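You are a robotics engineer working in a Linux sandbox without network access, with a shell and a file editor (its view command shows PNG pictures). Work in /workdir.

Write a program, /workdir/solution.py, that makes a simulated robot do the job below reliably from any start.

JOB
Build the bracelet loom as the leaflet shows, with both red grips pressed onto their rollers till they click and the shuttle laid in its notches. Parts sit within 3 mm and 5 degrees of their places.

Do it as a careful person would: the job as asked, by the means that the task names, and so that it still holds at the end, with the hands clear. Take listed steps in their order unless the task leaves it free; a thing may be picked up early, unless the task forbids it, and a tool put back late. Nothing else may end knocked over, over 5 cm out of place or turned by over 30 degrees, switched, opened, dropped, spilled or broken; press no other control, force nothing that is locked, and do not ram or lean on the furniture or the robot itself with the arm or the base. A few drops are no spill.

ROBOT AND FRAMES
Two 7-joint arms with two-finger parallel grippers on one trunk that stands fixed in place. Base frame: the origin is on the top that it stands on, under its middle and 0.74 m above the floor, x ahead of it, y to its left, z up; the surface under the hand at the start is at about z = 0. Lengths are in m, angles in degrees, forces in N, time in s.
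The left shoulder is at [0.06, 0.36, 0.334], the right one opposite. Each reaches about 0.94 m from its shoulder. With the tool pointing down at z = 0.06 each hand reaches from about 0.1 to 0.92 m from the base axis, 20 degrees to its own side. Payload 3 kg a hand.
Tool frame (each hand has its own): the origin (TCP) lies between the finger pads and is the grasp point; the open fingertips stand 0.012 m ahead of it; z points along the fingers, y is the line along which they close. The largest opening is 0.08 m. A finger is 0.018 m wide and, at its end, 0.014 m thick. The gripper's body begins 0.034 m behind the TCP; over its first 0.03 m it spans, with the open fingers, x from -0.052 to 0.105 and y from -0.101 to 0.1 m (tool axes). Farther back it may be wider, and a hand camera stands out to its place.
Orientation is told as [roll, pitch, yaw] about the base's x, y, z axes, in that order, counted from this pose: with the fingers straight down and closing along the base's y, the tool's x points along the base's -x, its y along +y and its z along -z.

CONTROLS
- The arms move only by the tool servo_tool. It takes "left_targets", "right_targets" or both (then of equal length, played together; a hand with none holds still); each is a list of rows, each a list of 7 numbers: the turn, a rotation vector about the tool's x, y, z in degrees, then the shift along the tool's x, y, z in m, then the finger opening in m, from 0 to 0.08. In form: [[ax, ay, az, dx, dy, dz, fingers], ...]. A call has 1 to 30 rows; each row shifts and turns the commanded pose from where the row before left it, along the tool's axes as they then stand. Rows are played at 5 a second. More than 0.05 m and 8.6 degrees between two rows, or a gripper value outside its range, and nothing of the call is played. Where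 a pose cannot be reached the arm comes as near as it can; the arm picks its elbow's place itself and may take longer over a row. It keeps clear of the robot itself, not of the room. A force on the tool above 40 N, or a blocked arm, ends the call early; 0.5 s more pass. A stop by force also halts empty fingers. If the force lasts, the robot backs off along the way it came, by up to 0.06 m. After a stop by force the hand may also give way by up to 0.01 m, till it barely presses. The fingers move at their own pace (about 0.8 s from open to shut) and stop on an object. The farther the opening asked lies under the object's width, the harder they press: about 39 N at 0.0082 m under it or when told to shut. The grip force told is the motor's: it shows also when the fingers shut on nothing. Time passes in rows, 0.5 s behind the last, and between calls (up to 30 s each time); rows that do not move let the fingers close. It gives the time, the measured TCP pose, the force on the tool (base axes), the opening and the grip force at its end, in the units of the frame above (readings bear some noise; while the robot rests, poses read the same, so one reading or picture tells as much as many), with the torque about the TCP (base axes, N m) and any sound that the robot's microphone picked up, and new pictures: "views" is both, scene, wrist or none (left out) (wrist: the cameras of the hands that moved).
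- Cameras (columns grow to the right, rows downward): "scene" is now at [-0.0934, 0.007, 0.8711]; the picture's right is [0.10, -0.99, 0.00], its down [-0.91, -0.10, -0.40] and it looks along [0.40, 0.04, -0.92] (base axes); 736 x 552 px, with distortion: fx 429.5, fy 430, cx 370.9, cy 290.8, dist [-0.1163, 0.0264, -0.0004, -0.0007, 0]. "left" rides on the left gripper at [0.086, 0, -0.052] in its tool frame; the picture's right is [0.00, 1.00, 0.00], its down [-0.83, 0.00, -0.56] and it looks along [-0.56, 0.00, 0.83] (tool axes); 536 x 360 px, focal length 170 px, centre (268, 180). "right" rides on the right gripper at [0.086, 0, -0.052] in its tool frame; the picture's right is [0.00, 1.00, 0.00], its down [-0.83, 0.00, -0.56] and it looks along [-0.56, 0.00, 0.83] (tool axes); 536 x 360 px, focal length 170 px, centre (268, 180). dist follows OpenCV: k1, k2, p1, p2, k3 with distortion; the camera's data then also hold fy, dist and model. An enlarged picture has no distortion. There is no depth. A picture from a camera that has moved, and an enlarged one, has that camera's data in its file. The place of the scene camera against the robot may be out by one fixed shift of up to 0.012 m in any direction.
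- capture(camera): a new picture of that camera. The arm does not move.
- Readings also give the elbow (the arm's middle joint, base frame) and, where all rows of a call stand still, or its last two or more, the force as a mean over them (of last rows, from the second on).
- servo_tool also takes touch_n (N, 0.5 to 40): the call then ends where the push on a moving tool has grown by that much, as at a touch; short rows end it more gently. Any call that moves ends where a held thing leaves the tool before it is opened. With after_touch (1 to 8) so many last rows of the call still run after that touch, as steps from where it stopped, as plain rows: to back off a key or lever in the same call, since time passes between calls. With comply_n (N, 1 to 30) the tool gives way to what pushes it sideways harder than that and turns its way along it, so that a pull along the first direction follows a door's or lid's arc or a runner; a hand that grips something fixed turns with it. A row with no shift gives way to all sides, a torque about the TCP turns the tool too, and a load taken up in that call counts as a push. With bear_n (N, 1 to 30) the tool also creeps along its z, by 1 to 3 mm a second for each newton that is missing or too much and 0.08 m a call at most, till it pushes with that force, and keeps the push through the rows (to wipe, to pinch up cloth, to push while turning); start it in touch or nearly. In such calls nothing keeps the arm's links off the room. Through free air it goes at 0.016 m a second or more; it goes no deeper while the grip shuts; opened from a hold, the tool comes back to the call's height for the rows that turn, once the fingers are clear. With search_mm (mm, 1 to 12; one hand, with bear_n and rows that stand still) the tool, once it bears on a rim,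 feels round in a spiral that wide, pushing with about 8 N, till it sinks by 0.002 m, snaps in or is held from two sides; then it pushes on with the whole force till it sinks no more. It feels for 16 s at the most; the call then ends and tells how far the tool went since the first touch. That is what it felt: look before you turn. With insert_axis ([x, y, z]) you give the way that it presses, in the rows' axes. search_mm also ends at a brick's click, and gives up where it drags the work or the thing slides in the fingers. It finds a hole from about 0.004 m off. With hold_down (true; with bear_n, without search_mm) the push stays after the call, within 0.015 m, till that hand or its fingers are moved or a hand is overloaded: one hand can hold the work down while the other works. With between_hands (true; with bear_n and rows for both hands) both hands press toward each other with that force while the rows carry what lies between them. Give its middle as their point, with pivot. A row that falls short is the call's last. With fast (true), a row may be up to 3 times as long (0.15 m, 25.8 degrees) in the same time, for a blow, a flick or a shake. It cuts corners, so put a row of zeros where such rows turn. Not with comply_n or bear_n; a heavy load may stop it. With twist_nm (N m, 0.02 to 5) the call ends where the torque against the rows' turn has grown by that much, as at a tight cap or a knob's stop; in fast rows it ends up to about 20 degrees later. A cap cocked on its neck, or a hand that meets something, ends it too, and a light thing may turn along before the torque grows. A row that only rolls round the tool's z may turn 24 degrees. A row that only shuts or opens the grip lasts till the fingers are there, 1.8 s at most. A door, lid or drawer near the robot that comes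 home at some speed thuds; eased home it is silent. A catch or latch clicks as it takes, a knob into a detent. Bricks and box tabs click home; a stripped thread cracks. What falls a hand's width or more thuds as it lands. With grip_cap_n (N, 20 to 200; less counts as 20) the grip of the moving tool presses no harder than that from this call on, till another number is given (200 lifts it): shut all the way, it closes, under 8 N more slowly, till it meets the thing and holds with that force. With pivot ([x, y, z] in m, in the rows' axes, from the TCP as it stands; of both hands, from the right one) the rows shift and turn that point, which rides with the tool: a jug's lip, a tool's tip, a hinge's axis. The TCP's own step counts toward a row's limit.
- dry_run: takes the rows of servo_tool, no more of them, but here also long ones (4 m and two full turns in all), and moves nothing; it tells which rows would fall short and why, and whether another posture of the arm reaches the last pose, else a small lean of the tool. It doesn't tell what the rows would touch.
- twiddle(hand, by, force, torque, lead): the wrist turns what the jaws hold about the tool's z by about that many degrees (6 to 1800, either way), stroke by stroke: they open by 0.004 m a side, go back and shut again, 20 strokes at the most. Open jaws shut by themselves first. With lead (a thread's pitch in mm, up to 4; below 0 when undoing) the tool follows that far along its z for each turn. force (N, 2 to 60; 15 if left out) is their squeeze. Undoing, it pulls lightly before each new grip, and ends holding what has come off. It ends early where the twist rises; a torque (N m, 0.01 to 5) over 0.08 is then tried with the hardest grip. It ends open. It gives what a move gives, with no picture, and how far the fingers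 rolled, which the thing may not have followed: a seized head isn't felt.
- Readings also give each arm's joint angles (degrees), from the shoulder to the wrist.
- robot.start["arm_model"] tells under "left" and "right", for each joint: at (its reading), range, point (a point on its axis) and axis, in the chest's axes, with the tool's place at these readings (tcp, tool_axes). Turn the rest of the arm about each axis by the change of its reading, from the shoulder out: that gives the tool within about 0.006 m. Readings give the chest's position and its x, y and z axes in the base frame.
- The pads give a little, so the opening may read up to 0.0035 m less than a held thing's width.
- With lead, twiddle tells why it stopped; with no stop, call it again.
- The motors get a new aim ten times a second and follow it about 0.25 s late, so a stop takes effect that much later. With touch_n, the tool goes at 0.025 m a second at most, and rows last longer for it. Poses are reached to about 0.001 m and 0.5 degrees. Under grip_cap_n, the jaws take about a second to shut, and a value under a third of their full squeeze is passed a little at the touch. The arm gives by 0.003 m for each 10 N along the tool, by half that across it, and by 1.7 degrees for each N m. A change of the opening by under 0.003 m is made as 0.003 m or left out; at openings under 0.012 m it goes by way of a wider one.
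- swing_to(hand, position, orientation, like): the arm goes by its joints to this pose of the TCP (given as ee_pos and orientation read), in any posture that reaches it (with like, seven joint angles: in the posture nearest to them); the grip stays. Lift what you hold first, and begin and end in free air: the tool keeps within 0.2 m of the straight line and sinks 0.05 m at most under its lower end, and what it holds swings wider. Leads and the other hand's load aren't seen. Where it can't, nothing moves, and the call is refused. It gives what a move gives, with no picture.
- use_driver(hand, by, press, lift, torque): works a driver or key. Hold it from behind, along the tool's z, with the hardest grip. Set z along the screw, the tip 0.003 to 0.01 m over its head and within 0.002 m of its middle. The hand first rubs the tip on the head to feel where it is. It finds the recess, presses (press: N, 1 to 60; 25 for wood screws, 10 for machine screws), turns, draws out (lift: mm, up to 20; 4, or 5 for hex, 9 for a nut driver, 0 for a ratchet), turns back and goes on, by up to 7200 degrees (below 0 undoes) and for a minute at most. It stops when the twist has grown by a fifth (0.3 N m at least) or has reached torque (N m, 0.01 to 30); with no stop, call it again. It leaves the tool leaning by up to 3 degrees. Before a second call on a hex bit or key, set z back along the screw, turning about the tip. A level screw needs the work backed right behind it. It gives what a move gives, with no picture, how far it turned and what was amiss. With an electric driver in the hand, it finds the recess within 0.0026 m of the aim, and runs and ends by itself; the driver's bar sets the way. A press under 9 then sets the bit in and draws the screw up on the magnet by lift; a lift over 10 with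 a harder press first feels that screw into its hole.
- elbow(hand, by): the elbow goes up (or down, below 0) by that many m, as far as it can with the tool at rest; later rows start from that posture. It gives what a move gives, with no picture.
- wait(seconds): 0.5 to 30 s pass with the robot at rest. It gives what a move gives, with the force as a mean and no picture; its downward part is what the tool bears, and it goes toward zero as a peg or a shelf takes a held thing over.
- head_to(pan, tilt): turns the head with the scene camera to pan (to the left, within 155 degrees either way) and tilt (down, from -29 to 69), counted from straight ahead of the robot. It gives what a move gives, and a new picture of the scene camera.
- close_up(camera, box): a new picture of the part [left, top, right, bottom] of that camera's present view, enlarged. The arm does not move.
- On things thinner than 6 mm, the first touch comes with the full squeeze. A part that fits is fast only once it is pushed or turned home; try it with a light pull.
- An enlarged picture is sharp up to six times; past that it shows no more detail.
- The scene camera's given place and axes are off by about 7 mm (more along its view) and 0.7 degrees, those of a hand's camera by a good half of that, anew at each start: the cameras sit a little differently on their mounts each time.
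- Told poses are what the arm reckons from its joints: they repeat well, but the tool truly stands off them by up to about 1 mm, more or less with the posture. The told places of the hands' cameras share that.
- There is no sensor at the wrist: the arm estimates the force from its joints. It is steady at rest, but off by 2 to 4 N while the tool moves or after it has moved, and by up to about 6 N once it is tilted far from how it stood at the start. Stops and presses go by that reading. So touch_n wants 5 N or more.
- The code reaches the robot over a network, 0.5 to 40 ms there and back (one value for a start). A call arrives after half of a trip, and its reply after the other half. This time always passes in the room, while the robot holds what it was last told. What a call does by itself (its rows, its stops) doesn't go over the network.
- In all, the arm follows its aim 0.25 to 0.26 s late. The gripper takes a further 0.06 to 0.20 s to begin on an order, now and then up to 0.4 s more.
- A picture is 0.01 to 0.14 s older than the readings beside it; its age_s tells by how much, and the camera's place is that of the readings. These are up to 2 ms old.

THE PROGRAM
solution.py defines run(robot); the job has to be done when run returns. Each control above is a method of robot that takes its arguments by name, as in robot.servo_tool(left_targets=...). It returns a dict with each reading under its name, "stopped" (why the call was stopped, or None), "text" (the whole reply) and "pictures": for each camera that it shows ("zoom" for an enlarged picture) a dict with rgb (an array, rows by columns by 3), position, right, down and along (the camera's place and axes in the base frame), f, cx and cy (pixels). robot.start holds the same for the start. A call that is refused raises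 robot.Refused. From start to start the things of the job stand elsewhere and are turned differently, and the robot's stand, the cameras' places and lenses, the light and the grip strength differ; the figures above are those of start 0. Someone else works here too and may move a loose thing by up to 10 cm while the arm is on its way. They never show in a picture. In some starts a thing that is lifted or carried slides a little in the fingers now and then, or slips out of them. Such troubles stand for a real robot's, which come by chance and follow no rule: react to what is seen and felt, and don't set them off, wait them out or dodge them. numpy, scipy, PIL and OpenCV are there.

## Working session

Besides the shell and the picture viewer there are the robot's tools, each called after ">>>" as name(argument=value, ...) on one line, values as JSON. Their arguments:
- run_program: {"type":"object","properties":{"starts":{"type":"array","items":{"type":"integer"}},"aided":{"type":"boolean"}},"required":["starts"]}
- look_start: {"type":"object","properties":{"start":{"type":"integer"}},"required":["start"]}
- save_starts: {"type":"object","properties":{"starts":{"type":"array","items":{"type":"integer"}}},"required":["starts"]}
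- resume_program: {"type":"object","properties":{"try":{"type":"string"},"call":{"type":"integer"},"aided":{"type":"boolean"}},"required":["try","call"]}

Start 0 reads:
time_s: 0.0
left_ee_pos: [0.5634, 0.2714, 0.2632]
left_orientation: [0.1, -0.1, 0.0]
left_force: [0.0, 0.0, 0.0]
left_ft_torque: [0.0, 0.0, 0.0]
left_finger_gap: 0.0799
left_grasp_force: 0.0
left_joint angles: [5.6, -1.4, 4.4, 131.0, 0.0, 50.3, 10.0]
left_elbow: [0.134, 0.346, 0.6521]
right_ee_pos: [0.5245, -0.2119, 0.3182]
right_orientation: [0.0, -0.1, 0.0]
right_force: [0.0, 0.0, 0.0]
right_ft_torque: [0.0, 0.0, 0.0]
right_finger_gap: 0.0799
right_grasp_force: 0.1
right_joint angles: [12.8, -9.4, 4.8, 131.4, 0.9, 57.8, 17.0]
right_elbow: [0.087, -0.3471, 0.659]
chest position: [-0.0, -0.0001, 0.3341]
chest axes: [[1.0, 0.0, 0.0], [0.0, 1.0, 0.0], [0.0, 0.0, 1.0]]
head pan, tilt: [6.0, 66.4]
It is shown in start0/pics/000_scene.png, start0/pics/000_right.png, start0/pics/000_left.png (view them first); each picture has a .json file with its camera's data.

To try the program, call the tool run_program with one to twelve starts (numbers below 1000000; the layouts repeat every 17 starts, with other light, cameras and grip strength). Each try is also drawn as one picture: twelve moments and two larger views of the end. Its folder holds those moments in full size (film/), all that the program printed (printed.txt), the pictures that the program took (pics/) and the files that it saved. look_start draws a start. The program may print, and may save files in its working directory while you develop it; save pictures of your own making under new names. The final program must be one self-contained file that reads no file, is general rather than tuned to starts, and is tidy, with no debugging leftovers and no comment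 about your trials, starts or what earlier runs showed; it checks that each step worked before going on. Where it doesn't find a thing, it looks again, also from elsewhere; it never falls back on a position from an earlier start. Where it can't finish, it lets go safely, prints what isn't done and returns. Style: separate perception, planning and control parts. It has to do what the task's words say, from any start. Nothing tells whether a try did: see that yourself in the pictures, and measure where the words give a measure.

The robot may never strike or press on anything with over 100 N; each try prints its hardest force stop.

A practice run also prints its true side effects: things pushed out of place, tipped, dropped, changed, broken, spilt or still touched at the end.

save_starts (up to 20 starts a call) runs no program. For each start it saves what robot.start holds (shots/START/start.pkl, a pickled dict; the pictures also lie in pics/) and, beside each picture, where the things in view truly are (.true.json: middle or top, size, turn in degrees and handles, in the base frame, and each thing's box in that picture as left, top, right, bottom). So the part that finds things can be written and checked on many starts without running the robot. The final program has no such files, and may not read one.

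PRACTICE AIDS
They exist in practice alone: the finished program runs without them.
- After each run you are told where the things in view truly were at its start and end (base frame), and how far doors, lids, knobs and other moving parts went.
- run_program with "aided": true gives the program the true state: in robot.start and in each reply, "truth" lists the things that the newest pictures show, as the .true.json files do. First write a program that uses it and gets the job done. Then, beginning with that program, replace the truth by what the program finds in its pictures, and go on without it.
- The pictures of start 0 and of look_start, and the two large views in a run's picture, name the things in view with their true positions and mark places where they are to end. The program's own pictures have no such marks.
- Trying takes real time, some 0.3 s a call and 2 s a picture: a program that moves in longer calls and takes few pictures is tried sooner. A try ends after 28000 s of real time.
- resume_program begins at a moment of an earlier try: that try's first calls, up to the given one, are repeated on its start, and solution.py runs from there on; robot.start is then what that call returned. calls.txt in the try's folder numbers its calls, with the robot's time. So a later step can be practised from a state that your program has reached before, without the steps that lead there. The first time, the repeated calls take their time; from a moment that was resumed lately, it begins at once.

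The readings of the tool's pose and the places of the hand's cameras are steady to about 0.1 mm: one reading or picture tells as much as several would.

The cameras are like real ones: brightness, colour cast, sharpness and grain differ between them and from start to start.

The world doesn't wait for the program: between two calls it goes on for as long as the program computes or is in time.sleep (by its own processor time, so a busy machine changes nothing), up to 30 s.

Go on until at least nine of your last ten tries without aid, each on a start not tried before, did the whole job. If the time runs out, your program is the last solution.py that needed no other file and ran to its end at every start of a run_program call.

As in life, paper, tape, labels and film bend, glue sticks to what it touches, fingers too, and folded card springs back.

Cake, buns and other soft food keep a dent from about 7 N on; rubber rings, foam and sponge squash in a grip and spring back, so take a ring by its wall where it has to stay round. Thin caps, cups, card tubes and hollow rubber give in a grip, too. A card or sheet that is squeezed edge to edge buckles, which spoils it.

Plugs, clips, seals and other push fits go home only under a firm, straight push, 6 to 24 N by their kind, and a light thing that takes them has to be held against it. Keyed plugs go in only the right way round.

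```bash
cd /workdir && ls -laR . | head -50 && cat start0/pics/*.json && nproc && free -g && python3 --version
```

```text
.:
total 16
drwxr-xr-x  4 agent agent 4096 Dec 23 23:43 .
drwxr-xr-x 22 root  root  4096 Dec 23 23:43 ..
drwxr-xr-x  2 agent agent 4096 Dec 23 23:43 pics
drwxr-xr-x  3 agent agent 4096 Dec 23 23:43 start0

./pics:
total 8
drwxr-xr-x 2 agent agent 4096 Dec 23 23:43 .
drwxr-xr-x 4 agent agent 4096 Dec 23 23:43 ..

./start0:
total 12
drwxr-xr-x 3 agent agent 4096 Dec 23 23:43 .
drwxr-xr-x 4 agent agent 4096 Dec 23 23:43 ..
drwxr-xr-x 2 agent agent 4096 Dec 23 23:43 pics

./start0/pics:
total 980
drwxr-xr-x 2 agent agent   4096 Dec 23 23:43 .
drwxr-xr-x 3 agent agent   4096 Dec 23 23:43 ..
-rw-r--r-- 1 agent agent    194 Jan  1  1970 000_left.json
-rw-r--r-- 1 agent agent 233752 Jan  1  1970 000_left.png
-rw-r--r-- 1 agent agent    193 Jan  1  1970 000_right.json
-rw-r--r-- 1 agent agent 234919 Jan  1  1970 000_right.png
-rw-r--r-- 1 agent agent    278 Jan  1  1970 000_scene.json
-rw-r--r-- 1 agent agent 506515 Jan  1  1970 000_scene.png
{"position": [0.4764, 0.2711, 0.3149], "right": [-0.001, 1.0, 0.0019], "down": [0.8261, -0.0003, 0.5635], "along": [0.5635, 0.0022, -0.8261], "f": 169.6, "cx": 268.0, "cy": 180.0, "age_s": 0.03}{"position": [0.4382, -0.2125, 0.37], "right": [-0.0012, 1.0, 0.0005], "down": [0.8253, 0.0006, 0.5646], "along": [0.5646, 0.001, -0.8253], "f": 169.6, "cx": 268.0, "cy": 180.0, "age_s": 0.036}{"position": [-0.0934, 0.007, 0.8711], "right": [0.1038, -0.9946, 0.0], "down": [-0.9114, -0.0952, -0.4004], "along": [0.3982, 0.0416, -0.9164], "f": 429.5, "cx": 370.9, "cy": 290.8, "fy": 430.0, "dist": [-0.1163, 0.0264, -0.0004, -0.0007, 0], "model": "radial", "age_s": 0.028}2
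               total        used        free      shared  buff/cache   available
Mem:               3           0           3           0           0           3
Swap:              0           0           0
Python 3.13.15
```

View /workdir/start0/pics/000_scene.png

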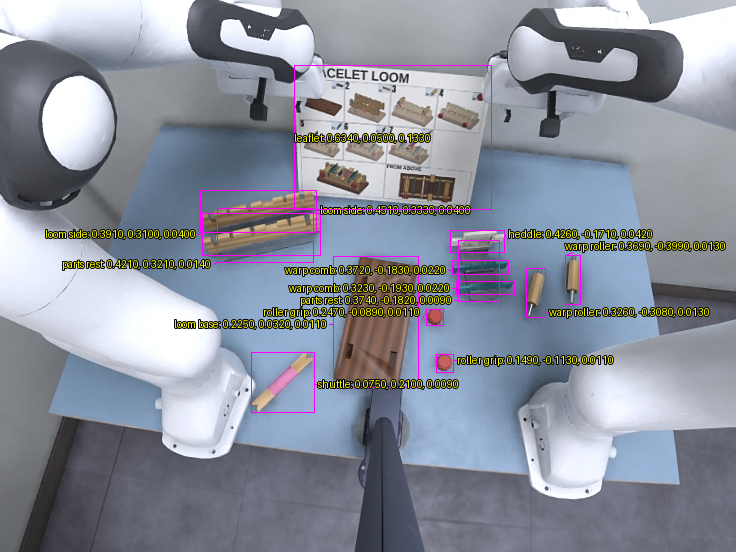

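View /workdir/start0/pics/000_right.png

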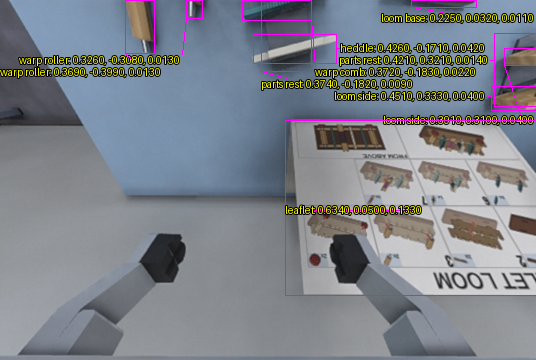

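View /workdir/start0/pics/000_left.png

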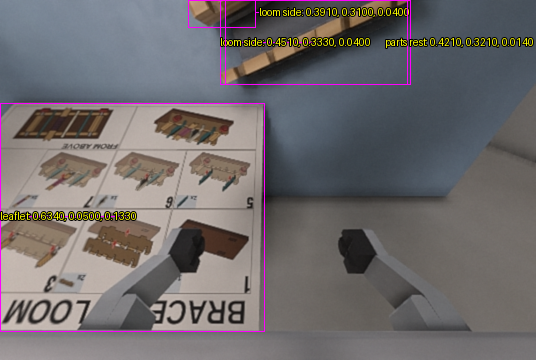

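>>> save_starts(starts=[0,1,2,3,4,5,6,7,8,9,10,11,12,13,14,15,16])

```text
shots/0: start.pkl, pics/000_scene.true.json, pics/000_right.true.json, pics/000_left.true.json
shots/1: start.pkl, pics/000_scene.true.json, pics/000_right.true.json, pics/000_left.true.json
shots/2: start.pkl, pics/000_scene.true.json, pics/000_right.true.json, pics/000_left.true.json
shots/3: start.pkl, pics/000_scene.true.json, pics/000_right.true.json, pics/000_left.true.json
shots/4: start.pkl, pics/000_scene.true.json, pics/000_right.true.json, pics/000_left.true.json
shots/5: start.pkl, pics/000_scene.true.json, pics/000_right.true.json, pics/000_left.true.json
shots/6: start.pkl, pics/000_scene.true.json, pics/000_right.true.json, pics/000_left.true.json
shots/7: start.pkl, pics/000_scene.true.json, pics/000_right.true.json, pics/000_left.true.json
shots/8: start.pkl, pics/000_scene.true.json, pics/000_right.true.json, pics/000_left.true.json
shots/9: start.pkl, pics/000_scene.true.json, pics/000_right.true.json, pics/000_left.true.json
shots/10: start.pkl, pics/000_scene.true.json, pics/000_right.true.json, pics/000_left.true.json
shots/11: start.pkl, pics/000_scene.true.json, pics/000_right.true.json, pics/000_left.true.json
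shots/12: start.pkl, pics/000_scene.true.json, pics/000_right.true.json, pics/000_left.true.json
shots/13: start.pkl, pics/000_scene.true.json, pics/000_right.true.json, pics/000_left.true.json
shots/14: start.pkl, pics/000_scene.true.json, pics/000_right.true.json, pics/000_left.true.json
shots/15: start.pkl, pics/000_scene.true.json, pics/000_right.true.json, pics/000_left.true.json
shots/16: start.pkl, pics/000_scene.true.json, pics/000_right.true.json, pics/000_left.true.json
```

```bash
cd /workdir && ls -R shots | head -40; cat shots/0/pics/*scene.true.json; pip list 2>/dev/null
```

```text
shots:
0
1
10
11
12
13
14
15
16
2
3
4
5
6
7
8
9

shots/0:
pics
start.pkl

shots/0/pics:
000_left.json
000_left.png
000_left.true.json
000_right.json
000_right.png
000_right.true.json
000_scene.json
000_scene.png
000_scene.true.json

shots/1:
pics
start.pkl

shots/1/pics:
000_left.json
{"time_s": 0.0, "things": [{"name": "loom base", "centre": [0.225, 0.032, 0.011], "size": [0.28, 0.132, 0.022], "yaw": 176.0, "tilt": 0, "foot_top_z": [0.0, 0.022], "box": [333, 256, 418, 387]}, {"name": "loom side", "centre": [0.391, 0.31, 0.04], "size": [0.26, 0.012, 0.068], "yaw": -69.0, "tilt": 0, "foot_top_z": [0.006, 0.074], "box": [202, 213, 320, 255]}, {"name": "warp roller", "centre": [0.326, -0.308, 0.013], "size": [0.026, 0.026, 0.121], "yaw": -105.0, "tilt": 90, "foot_top_z": [0.0, 0.026], "box": [526, 268, 545, 317]}, {"name": "warp comb", "centre": [0.323, -0.193, 0.022], "size": [0.124, 0.006, 0.032], "yaw": -78.0, "tilt": 0, "foot_top_z": [0.006, 0.038], "box": [456, 281, 514, 294]}, {"name": "loom side", "centre": [0.451, 0.333, 0.04], "size": [0.26, 0.012, 0.068], "yaw": -69.0, "tilt": 0, "foot_top_z": [0.006, 0.074], "box": [200, 190, 316, 232]}, {"name": "warp roller", "centre":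 [0.369, -0.399, 0.013], "size": [0.026, 0.026, 0.121], "yaw": -98.0, "tilt": 90, "foot_top_z": [0.0, 0.026], "box": [565, 255, 580, 304]}, {"name": "warp comb", "centre": [0.372, -0.183, 0.022], "size": [0.124, 0.006, 0.032], "yaw": -78.0, "tilt": 0, "foot_top_z": [0.006, 0.038], "box": [452, 260, 508, 274]}, {"name": "heddle", "centre": [0.426, -0.171, 0.042], "size": [0.12, 0.008, 0.072], "yaw": -78.0, "tilt": 0, "foot_top_z": [0.006, 0.078], "box": [450, 230, 504, 252]}, {"name": "shuttle", "centre": [0.075, 0.21, 0.009], "size": [0.15, 0.025, 0.017], "yaw": -38.0, "tilt": 0, "foot_top_z": [0.0, 0.017], "box": [251, 352, 314, 412]}, {"name": "roller grip", "centre": [0.247, -0.089, 0.011], "size": [0.034, 0.034, 0.021], "yaw": -89.0, "tilt": 0, "foot_top_z": [0.0, 0.021], "box": [426, 309, 443, 325]}, {"name": "roller grip", "centre": [0.149, -0.113, 0.011], "size": [0.034, 0.034, 0.021], "yaw": 160.0, "tilt": 0, "foot_top_z": [0.0, 0.021], "box": [436, 354, 453, 372]}, {"name": "leaflet", "centre": [0.634, 0.05, 0.133], "size": [0.42, 0.193, 0.265], "yaw": -90.0, "tilt": 0, "foot_top_z": [0.0, 0.265], "box": [294, 65, 491, 209]}, {"name": "parts rest", "centre": [0.421, 0.321, 0.014], "size": [0.21, 0.109, 0.028], "yaw": -69.0, "tilt": 0, "foot_top_z": [0.0, 0.028], "box": [217, 208, 313, 262]}, {"name": "parts rest", "centre": [0.374, -0.182, 0.009], "size": [0.066, 0.149, 0.018], "yaw": -78.0, "tilt": 0, "foot_top_z": [0.0, 0.018], "box": [458, 240, 499, 301]}]}
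```

```bash
cd /workdir && python3 -c "
import pickle, numpy as np
s=pickle.load(open('shots/0/start.pkl','rb'))
for k,v in s.items():
    if k=='pictures':
        for c,p in v.items(): print(c,{a:(b.shape if a=='rgb' else b) for a,b in p.items()})
    else: print(k,repr(v))
import cv2, scipy, PIL
print(cv2.__version__, scipy.__version__, PIL.__version__, np.__version__)
"
python3 -c "import matplotlib; print(matplotlib.__version__)"; python3 -c "import torch"; python3 -c "import sklearn";python3 -c "import numba"; which gcc g++ cc
python3 -c "
from PIL import Image
for k in range(3):
    W=Image.new('RGB',(736*3,552*2))
    for i in range(6):
        s=k*6+i
        if s>16: break
        W.paste(Image.open(f'shots/{s}/pics/000_scene.png'),(736*(i%3),552*(i//3)))
    W.save(f'/tmp/m{k}.png')
"
```

```text
stopped None
text 'time_s: 0.0\nleft_ee_pos: [0.5634, 0.2714, 0.2632]\nleft_orientation: [0.1, -0.1, 0.0]\nleft_force: [0.0, 0.0, 0.0]\nleft_ft_torque: [0.0, 0.0, 0.0]\nleft_finger_gap: 0.0799\nleft_grasp_force: 0.0\nleft_joint angles: [5.6, -1.4, 4.4, 131.0, 0.0, 50.3, 10.0]\nleft_elbow: [0.134, 0.346, 0.6521]\nright_ee_pos: [0.5245, -0.2119, 0.3182]\nright_orientation: [0.0, -0.1, 0.0]\nright_force: [0.0, 0.0, 0.0]\nright_ft_torque: [0.0, 0.0, 0.0]\nright_finger_gap: 0.0799\nright_grasp_force: 0.1\nright_joint angles: [12.8, -9.4, 4.8, 131.4, 0.9, 57.8, 17.0]\nright_elbow: [0.087, -0.3471, 0.659]\nchest position: [-0.0, -0.0001, 0.3341]\nchest axes: [[1.0, 0.0, 0.0], [0.0, 1.0, 0.0], [0.0, 0.0, 1.0]]\nhead pan, tilt: [6.0, 66.4]'
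time_s 0.0
left_ee_pos [0.5634, 0.2714, 0.2632]
left_orientation [0.1, -0.1, 0.0]
left_force [0.0, 0.0, 0.0]
left_ft_torque [0.0, 0.0, 0.0]
left_finger_gap 0.0799
left_grasp_force 0.0
left_joint angles [5.6, -1.4, 4.4, 131.0, 0.0, 50.3, 10.0]
left_elbow [0.134, 0.346, 0.6521]
right_ee_pos [0.5245, -0.2119, 0.3182]
right_orientation [0.0, -0.1, 0.0]
right_force [0.0, 0.0, 0.0]
right_ft_torque [0.0, 0.0, 0.0]
right_finger_gap 0.0799
right_grasp_force 0.1
right_joint angles [12.8, -9.4, 4.8, 131.4, 0.9, 57.8, 17.0]
right_elbow [0.087, -0.3471, 0.659]
chest position [-0.0, -0.0001, 0.3341]
chest axes [[1.0, 0.0, 0.0], [0.0, 1.0, 0.0], [0.0, 0.0, 1.0]]
head pan, tilt [6.0, 66.4]
scene {'position': array([-0.0934,  0.007 ,  0.8711]), 'right': array([ 0.1038, -0.9946,  0.    ]), 'down': array([-0.9114, -0.0952, -0.4004]), 'along': array([ 0.3982,  0.0416, -0.9164]), 'f': 429.5, 'cx': 370.9, 'cy': 290.8, 'fy': 430.0, 'dist': array([-0.1163,  0.0264, -0.0004, -0.0007,  0.    ]), 'model': 'radial', 'age_s': 0.028, 'rgb': (552, 736, 3)}
right {'position': array([ 0.4382, -0.2125,  0.37  ]), 'right': array([-1.2e-03,  1.0e+00,  5.0e-04]), 'down': array([8.253e-01, 6.000e-04, 5.646e-01]), 'along': array([ 0.5646,  0.001 , -0.8253]), 'f': 169.6, 'cx': 268.0, 'cy': 180.0, 'age_s': 0.036, 'rgb': (360, 536, 3)}
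left {'position': array([0.4764, 0.2711, 0.3149]), 'right': array([-0.001 ,  1.    ,  0.0019]), 'down': array([ 8.261e-01, -3.000e-04,  5.635e-01]), 'along': array([ 0.5635,  0.0022, -0.8261]), 'f': 169.6, 'cx': 268.0, 'cy': 180.0, 'age_s': 0.03, 'rgb': (360, 536, 3)}
arm_model {'left': {'at': [5.62, -1.37, 4.38, 131.04, 0.02, 50.29, 9.97], 'range': [[-164.0, 164.0], [-99.0, 99.0], [-164.0, 164.0], [6.0, 174.0], [-164.0, 164.0], [-33.0, 179.0], [-209.0, 119.0]], 'point': [[0.06, 0.36, 0.0], [0.06, 0.36, 0.0], [0.0525, 0.3607, 0.3159], [0.1337, 0.3464, 0.3179], [0.4767, 0.2863, 0.1363], [0.4767, 0.2863, 0.1363], [0.5635, 0.2712, 0.0293]], 'axis': [[0.0, 0.0, -1.0], [0.0979, 0.9952, 0.0], [0.0238, -0.0023, -0.9997], [0.1736, 0.9848, 0.0018], [-0.7582, 0.1325, 0.6384], [0.1734, 0.9849, 0.0016], [-0.0009, -0.0014, 1.0]], 'slides': [False, False, False, False, False, False, False], 'tcp': [0.5636, 0.2713, -0.0707], 'tool_axes': [[-1.0, 0.0002, -0.0009], [0.0002, 1.0, 0.0014], [0.0009, 0.0014, -1.0]]}, 'right': {'at': [12.79, -9.38, 4.76, 131.45, 0.87, 57.81, 17.04], 'range': [[-164.0, 164.0], [-99.0, 99.0], [-164.0, 164.0], [6.0, 174.0], [-164.0, 164.0], [-33.0, 179.0], [-209.0, 119.0]], 'point': [[0.06, -0.36, 0.0], [0.06, -0.36, 0.0], [0.0098, -0.3714, 0.3118], [0.0874, -0.3468, 0.3252], [0.44, -0.2376, 0.191], [0.44, -0.2376, 0.191], [0.5243, -0.2119, 0.0842]], 'axis': [[0.0, 0.0, 1.0], [-0.2213, 0.9752, 0.0], [-0.1589, -0.0361, 0.9866], [-0.3004, 0.9537, -0.0135], [0.8101, 0.2476, -0.5314], [-0.2927, 0.9562, -0.0007], [0.0018, -0.0002, -1.0]], 'slides': [False, False, False, False, False, False, False], 'tcp': [0.5245, -0.2119, -0.0158], 'tool_axes': [[-1.0, 0.0002, -0.0018], [0.0002, 1.0, -0.0002], [0.0018, -0.0002, -1.0]]}}
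4.12.0 1.16.1 12.3.0 2.3.5Traceback (most recent call last):
  File "<string>", line 1, in <module>
    import matplotlib; print(matplotlib.__version__)
    ^^^^^^^^^^^^^^^^^
ModuleNotFoundError: No module named 'matplotlib'
Traceback (most recent call last):
  File "<string>", line 1, in <module>
    import torch
ModuleNotFoundError: No module named 'torch'
Traceback (most recent call last):
  File "<string>", line 1, in <module>
    import sklearn
ModuleNotFoundError: No module named 'sklearn'
Traceback (most recent call last):
  File "<string>", line 1, in <module>
    import numba
ModuleNotFoundError: No module named 'numba'
which: no gcc in (/usr/local/sbin:/usr/local/bin:/usr/sbin:/usr/bin:/sbin:/bin)
which: no g++ in (/usr/local/sbin:/usr/local/bin:/usr/sbin:/usr/bin:/sbin:/bin)
which: no cc in (/usr/local/sbin:/usr/local/bin:/usr/sbin:/usr/bin:/sbin:/bin)
```

View /tmp/m0.png

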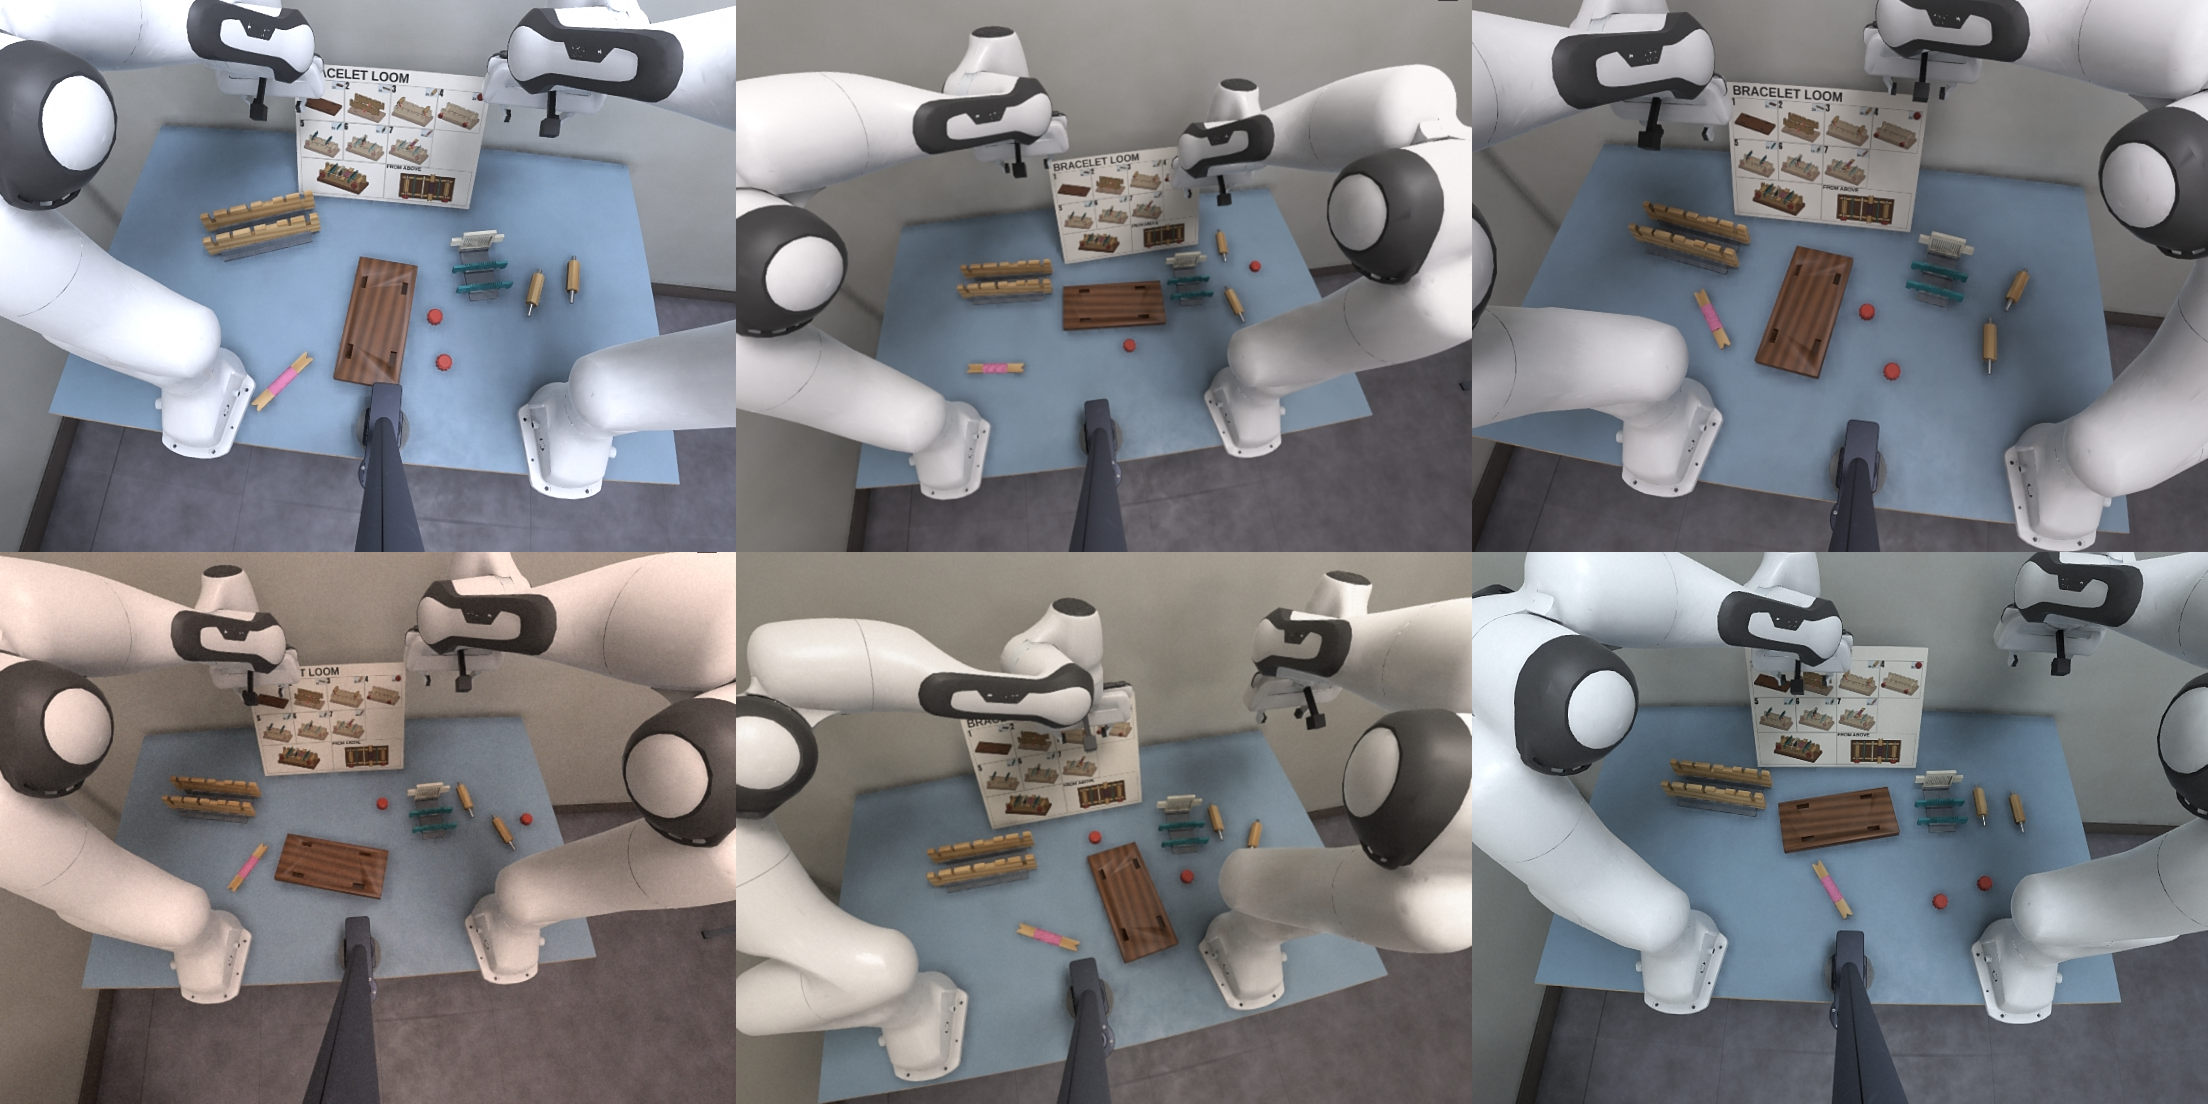

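View /tmp/m1.png

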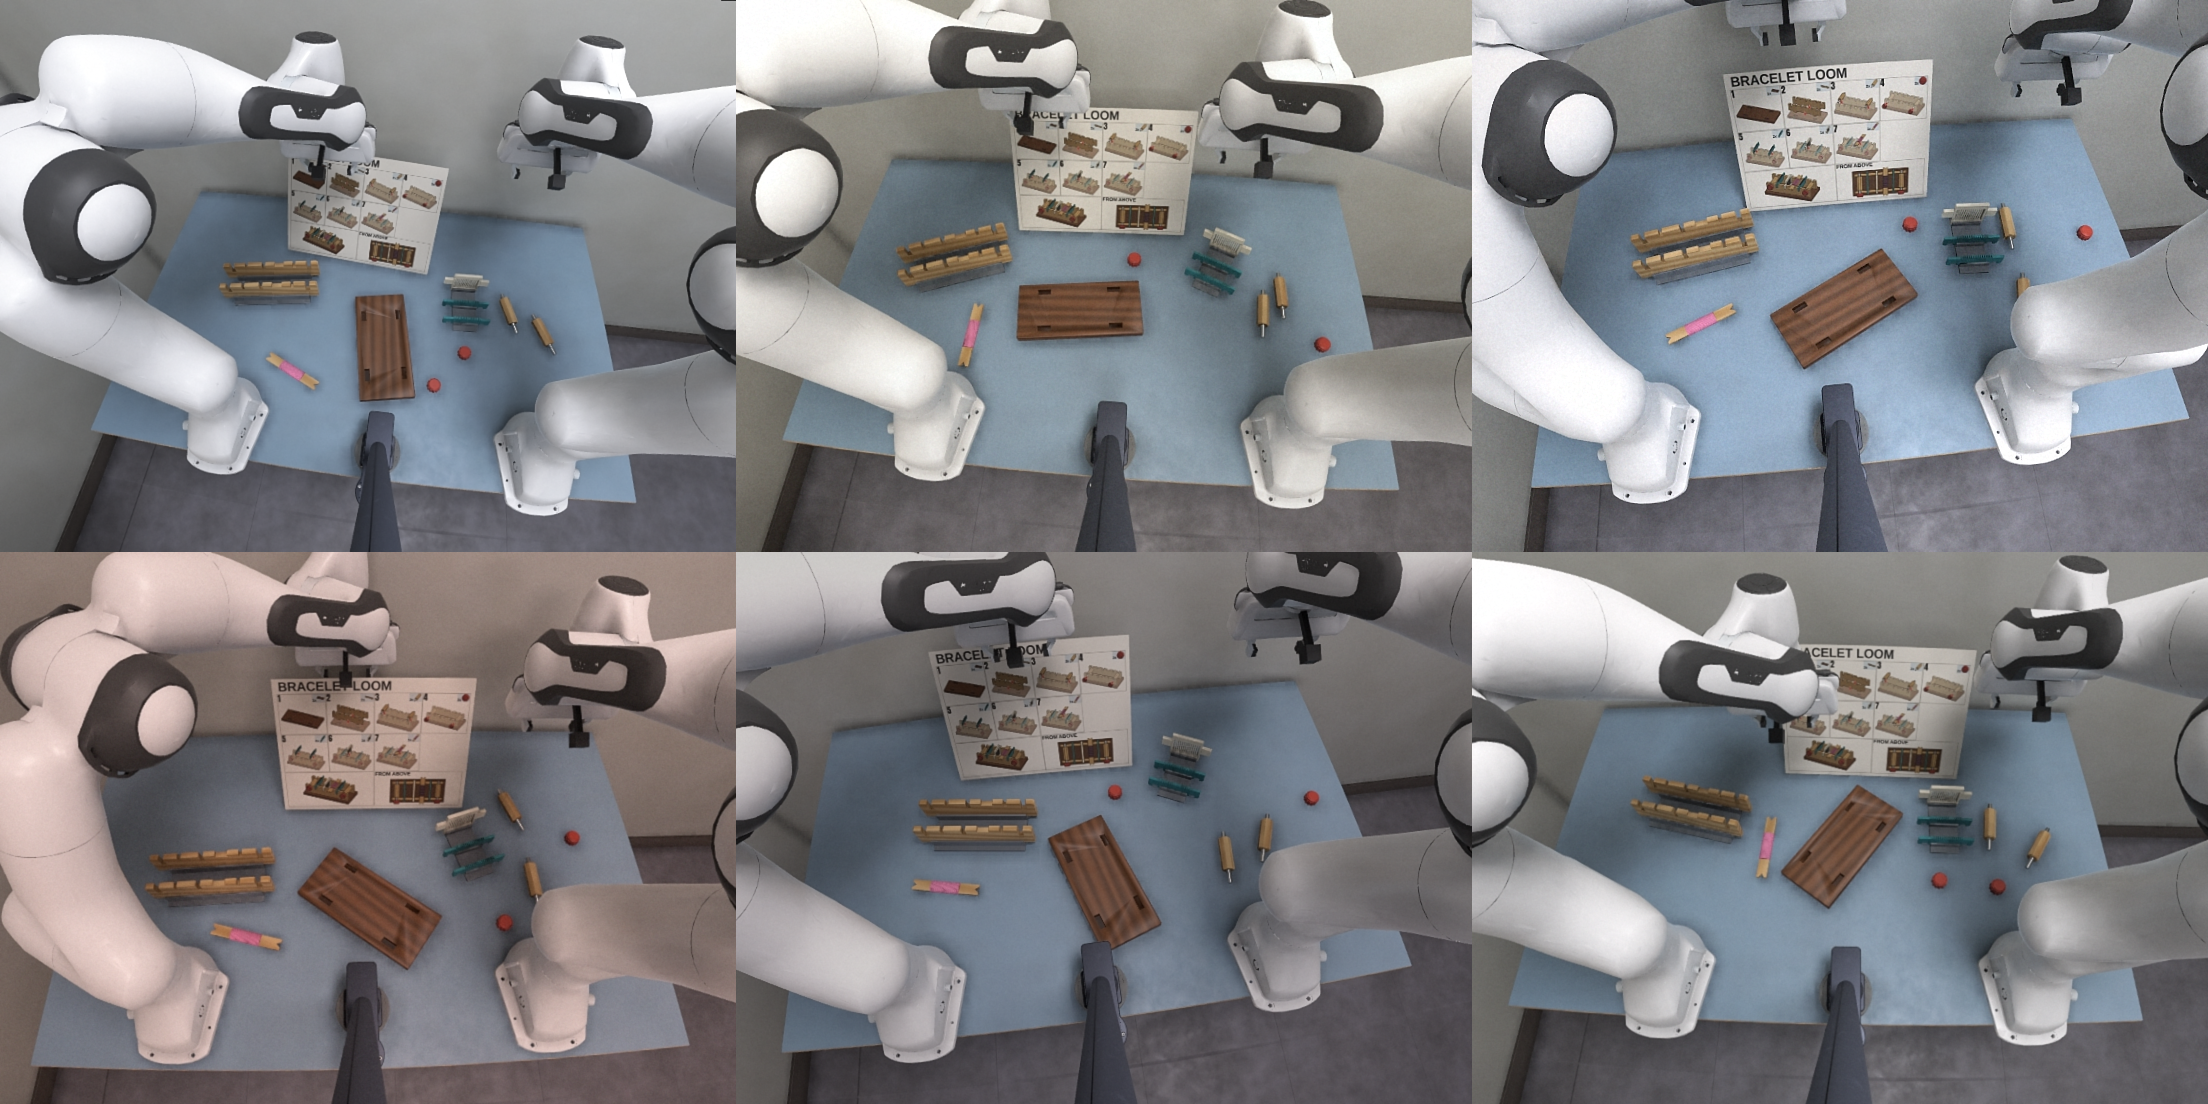

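View /tmp/m2.png

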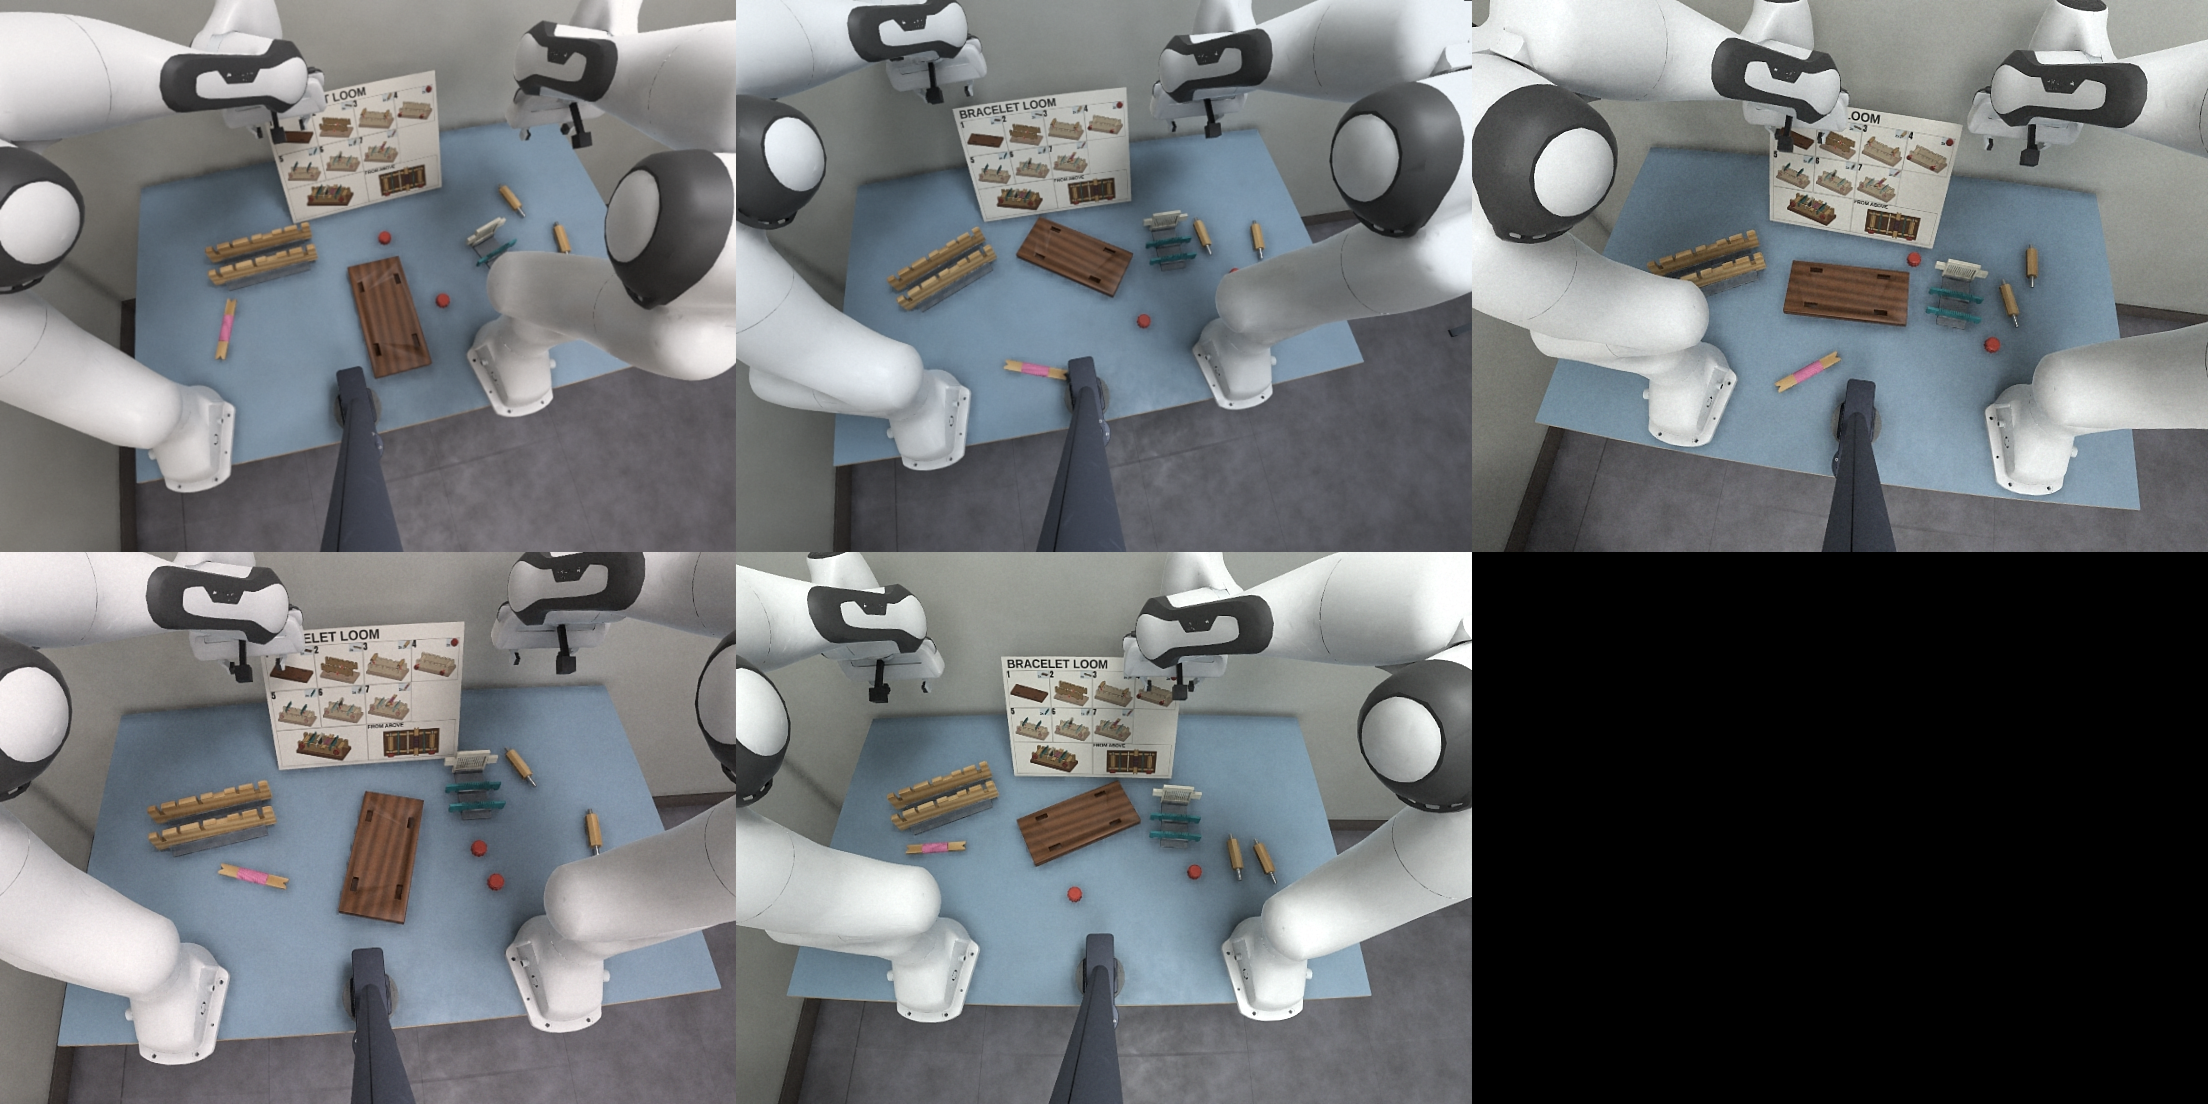

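```bash
cd /workdir && python3 -c "
import json
for s in range(17):
    T={}
    for c in ['scene','left','right']:
        for t in json.load(open(f'shots/{s}/pics/000_{c}.true.json'))['things']:
            T[(t['name'],tuple(t['centre']))]=t
    print(s,' | '.join(f\"{k[0].split()[-1][:4]} {k[1][0]:.3f},{k[1][1]:.3f},{t['yaw']:.0f}\" for k,t in sorted(T.items()) if 'rest' not in k[0]))
    if s<3: print({(k[0],tuple(t['size']),tuple(t['foot_top_z'])) for k,t in T.items()})
"
cat > solution.py <<'E'
import numpy as np
from PIL import Image
def run(robot):
    def z(name,box,cam='scene'):
        r=robot.close_up(camera=cam,box=box)
        p=r['pictures']['zoom']
        print(name,p['rgb'].shape,{k:v for k,v in p.items() if k!='rgb'})
        Image.fromarray(p['rgb']).save(name+'.png')
        return r
    r=z('leaf',[245,55,470,215]); print(r['text'])
    z('l1',[255,80,365,135])
    z('l2',[355,70,465,125])
    z('l3',[255,120,365,175])
    z('l4',[330,115,440,170])
    z('l5',[270,155,370,215])
    z('l6',[360,150,460,210])
    z('sides',[150,195,295,300])
    z('combs',[455,190,565,290])
    z('base',[295,245,450,370])
    z('shuttle',[185,295,275,355])
    z('grip',[415,205,465,245])
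E
```

```text
0 hedd 0.426,-0.171,-78 | leaf 0.634,0.050,-90 | base 0.225,0.032,176 | side 0.391,0.310,-69 | side 0.451,0.333,-69 | grip 0.149,-0.113,160 | grip 0.247,-0.089,-89 | shut 0.075,0.210,-38 | comb 0.323,-0.193,-78 | comb 0.372,-0.183,-78 | roll 0.326,-0.308,-105 | roll 0.369,-0.399,-98
{('warp comb', (0.124, 0.006, 0.032), (0.006, 0.038)), ('loom side', (0.26, 0.012, 0.068), (0.006, 0.074)), ('shuttle', (0.15, 0.025, 0.017), (0.0, 0.017)), ('parts rest', (0.21, 0.109, 0.028), (0.0, 0.028)), ('loom base', (0.28, 0.132, 0.022), (0.0, 0.022)), ('heddle', (0.12, 0.008, 0.072), (0.006, 0.078)), ('leaflet', (0.42, 0.193, 0.265), (0.0, 0.265)), ('warp roller', (0.026, 0.026, 0.121), (0.0, 0.026)), ('roller grip', (0.034, 0.034, 0.021), (0.0, 0.021)), ('parts rest', (0.066, 0.149, 0.018), (0.0, 0.018))}
1 hedd 0.447,-0.305,-92 | leaf 0.614,-0.157,-87 | base 0.346,-0.077,-94 | side 0.421,0.219,-94 | side 0.486,0.215,-94 | grip 0.223,-0.103,77 | grip 0.419,-0.524,-82 | shut 0.206,0.253,84 | comb 0.342,-0.301,-92 | comb 0.392,-0.303,-92 | roll 0.302,-0.420,-82 | roll 0.507,-0.443,-97
{('warp comb', (0.124, 0.006, 0.032), (0.006, 0.038)), ('loom side', (0.26, 0.012, 0.068), (0.006, 0.074)), ('shuttle', (0.15, 0.025, 0.017), (0.0, 0.017)), ('parts rest', (0.21, 0.109, 0.028), (0.0, 0.028)), ('loom base', (0.28, 0.132, 0.022), (0.0, 0.022)), ('heddle', (0.12, 0.008, 0.072), (0.006, 0.078)), ('leaflet', (0.42, 0.193, 0.265), (0.0, 0.265)), ('warp roller', (0.026, 0.026, 0.121), (0.0, 0.026)), ('roller grip', (0.034, 0.034, 0.021), (0.0, 0.021)), ('parts rest', (0.066, 0.149, 0.018), (0.0, 0.018))}
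2 hedd 0.484,-0.137,-100 | leaf 0.634,0.150,-90 | base 0.311,0.144,173 | side 0.413,0.439,-100 | side 0.477,0.428,-100 | grip 0.197,-0.045,17 | grip 0.319,0.018,-22 | shut 0.263,0.340,38 | comb 0.380,-0.120,-100 | comb 0.430,-0.128,-100 | roll 0.273,-0.238,-91 | roll 0.411,-0.299,-114
{('warp comb', (0.124, 0.006, 0.032), (0.006, 0.038)), ('loom side', (0.26, 0.012, 0.068), (0.006, 0.074)), ('shuttle', (0.15, 0.025, 0.017), (0.0, 0.017)), ('parts rest', (0.21, 0.109, 0.028), (0.0, 0.028)), ('loom base', (0.28, 0.132, 0.022), (0.0, 0.022)), ('heddle', (0.12, 0.008, 0.072), (0.006, 0.078)), ('leaflet', (0.42, 0.193, 0.265), (0.0, 0.265)), ('warp roller', (0.026, 0.026, 0.121), (0.0, 0.026)), ('roller grip', (0.034, 0.034, 0.021), (0.0, 0.021)), ('parts rest', (0.066, 0.149, 0.018), (0.0, 0.018))}
3 hedd 0.427,-0.216,-86 | leaf 0.634,0.050,-90 | base 0.233,0.060,76 | side 0.418,0.403,-100 | side 0.483,0.392,-100 | grip 0.341,-0.499,-50 | grip 0.414,-0.086,111 | shut 0.243,0.286,146 | comb 0.322,-0.223,-86 | comb 0.372,-0.219,-86 | roll 0.301,-0.420,-70 | roll 0.413,-0.329,-80
4 hedd 0.434,-0.324,-96 | leaf 0.580,-0.026,-89 | base 0.212,-0.138,-173 | side 0.341,0.204,-90 | side 0.406,0.204,-90 | grip 0.240,-0.291,-142 | grip 0.398,-0.086,97 | shut 0.159,0.071,-119 | comb 0.330,-0.312,-96 | comb 0.379,-0.317,-96 | roll 0.310,-0.503,-123 | roll 0.380,-0.419,-95
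5 hedd 0.472,-0.214,-86 | leaf 0.626,0.046,-89 | base 0.369,0.035,-78 | side 0.410,0.343,-97 | side 0.475,0.335,-97 | grip 0.167,-0.203,-143 | grip 0.212,-0.312,-16 | shut 0.189,0.043,32 | comb 0.368,-0.221,-86 | comb 0.418,-0.218,-86 | roll 0.405,-0.421,-86 | roll 0.421,-0.325,-87
6 hedd 0.454,-0.192,-88 | leaf 0.607,0.112,-95 | base 0.261,0.014,10 | side 0.365,0.332,-81 | side 0.429,0.342,-81 | grip 0.171,-0.120,16 | grip 0.264,-0.195,121 | shut 0.165,0.231,-114 | comb 0.349,-0.197,-88 | comb 0.399,-0.195,-88 | roll 0.338,-0.409,-66 | roll 0.390,-0.317,-74
7 hedd 0.486,-0.250,-113 | leaf 0.615,0.062,-88 | base 0.296,0.090,-83 | side 0.372,0.388,-70 | side 0.433,0.411,-70 | grip 0.251,-0.469,146 | grip 0.442,-0.029,6 | shut 0.219,0.328,178 | comb 0.390,-0.209,-113 | comb 0.436,-0.228,-113 | roll 0.318,-0.333,-96 | roll 0.368,-0.382,-90
8 hedd 0.434,-0.326,-93 | leaf 0.611,-0.041,-90 | base 0.255,-0.031,-62 | side 0.386,0.271,-81 | side 0.450,0.282,-81 | grip 0.382,-0.602,166 | grip 0.440,-0.198,39 | shut 0.246,0.268,-67 | comb 0.330,-0.321,-93 | comb 0.380,-0.323,-93 | roll 0.233,-0.409,-102 | roll 0.413,-0.420,-94
9 hedd 0.393,-0.228,-72 | leaf 0.550,-0.037,-91 | base 0.210,-0.017,53 | side 0.245,0.312,-87 | side 0.310,0.315,-87 | grip 0.165,-0.301,163 | grip 0.361,-0.499,-10 | shut 0.149,0.237,76 | comb 0.293,-0.260,-72 | comb 0.341,-0.245,-72 | roll 0.251,-0.380,-89 | roll 0.439,-0.362,-71
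10 hedd 0.518,-0.271,-116 | leaf 0.613,0.066,-92 | base 0.222,-0.030,19 | side 0.352,0.233,-98 | side 0.416,0.225,-98 | grip 0.360,-0.553,-114 | grip 0.436,-0.087,58 | shut 0.251,0.308,-102 | comb 0.424,-0.225,-116 | comb 0.469,-0.247,-116 | roll 0.239,-0.307,-96 | roll 0.272,-0.406,-112
11 hedd 0.435,-0.220,-91 | leaf 0.609,-0.055,-91 | base 0.325,0.010,144 | side 0.367,0.366,-102 | side 0.430,0.353,-102 | grip 0.227,-0.326,-165 | grip 0.240,-0.199,-48 | shut 0.315,0.183,-4 | comb 0.330,-0.217,-91 | comb 0.380,-0.218,-91 | roll 0.320,-0.431,-124 | roll 0.372,-0.325,-99
12 hedd 0.348,-0.402,-71 | leaf 0.617,-0.134,-86 | base 0.201,-0.113,-179 | side 0.378,0.152,-87 | side 0.442,0.156,-87 | grip 0.206,-0.251,71 | grip 0.406,-0.156,-34 | shut 0.250,0.267,-16 | comb 0.248,-0.436,-71 | comb 0.296,-0.420,-71 | roll 0.293,-0.610,-97 | roll 0.446,-0.524,-76
13 hedd 0.411,-0.281,-91 | leaf 0.617,-0.006,-91 | base 0.367,-0.028,-125 | side 0.346,0.294,-66 | side 0.405,0.321,-66 | grip 0.157,-0.167,-28 | shut 0.087,0.109,-110 | comb 0.306,-0.279,-91 | comb 0.356,-0.280,-91 | roll 0.327,-0.532,-100 | roll 0.363,-0.382,-86
14 hedd 0.370,-0.199,-95 | leaf 0.554,0.065,-94 | base 0.293,0.056,-89 | side 0.275,0.373,-62 | side 0.332,0.403,-62 | grip 0.210,-0.282,-46 | grip 0.404,-0.093,97 | shut 0.098,0.115,-54 | comb 0.265,-0.189,-95 | comb 0.315,-0.194,-95 | roll 0.317,-0.324,-76 | roll 0.425,-0.384,-93
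15 hedd 0.486,-0.264,-90 | leaf 0.622,-0.036,-90 | base 0.288,-0.049,-15 | side 0.360,0.303,-80 | side 0.424,0.314,-80 | grip 0.208,-0.275,77 | grip 0.286,-0.253,-47 | shut 0.261,0.224,-108 | comb 0.381,-0.264,-90 | comb 0.431,-0.264,-90 | roll 0.299,-0.515,-98 | roll 0.484,-0.389,-68
16 hedd 0.433,-0.190,-95 | leaf 0.610,0.019,-91 | base 0.374,0.054,-65 | side 0.402,0.383,-67 | side 0.462,0.408,-67 | grip 0.186,0.059,147 | grip 0.240,-0.222,-26 | shut 0.304,0.406,94 | comb 0.328,-0.181,-95 | comb 0.378,-0.186,-95 | roll 0.265,-0.398,-75 | roll 0.276,-0.326,-87
```

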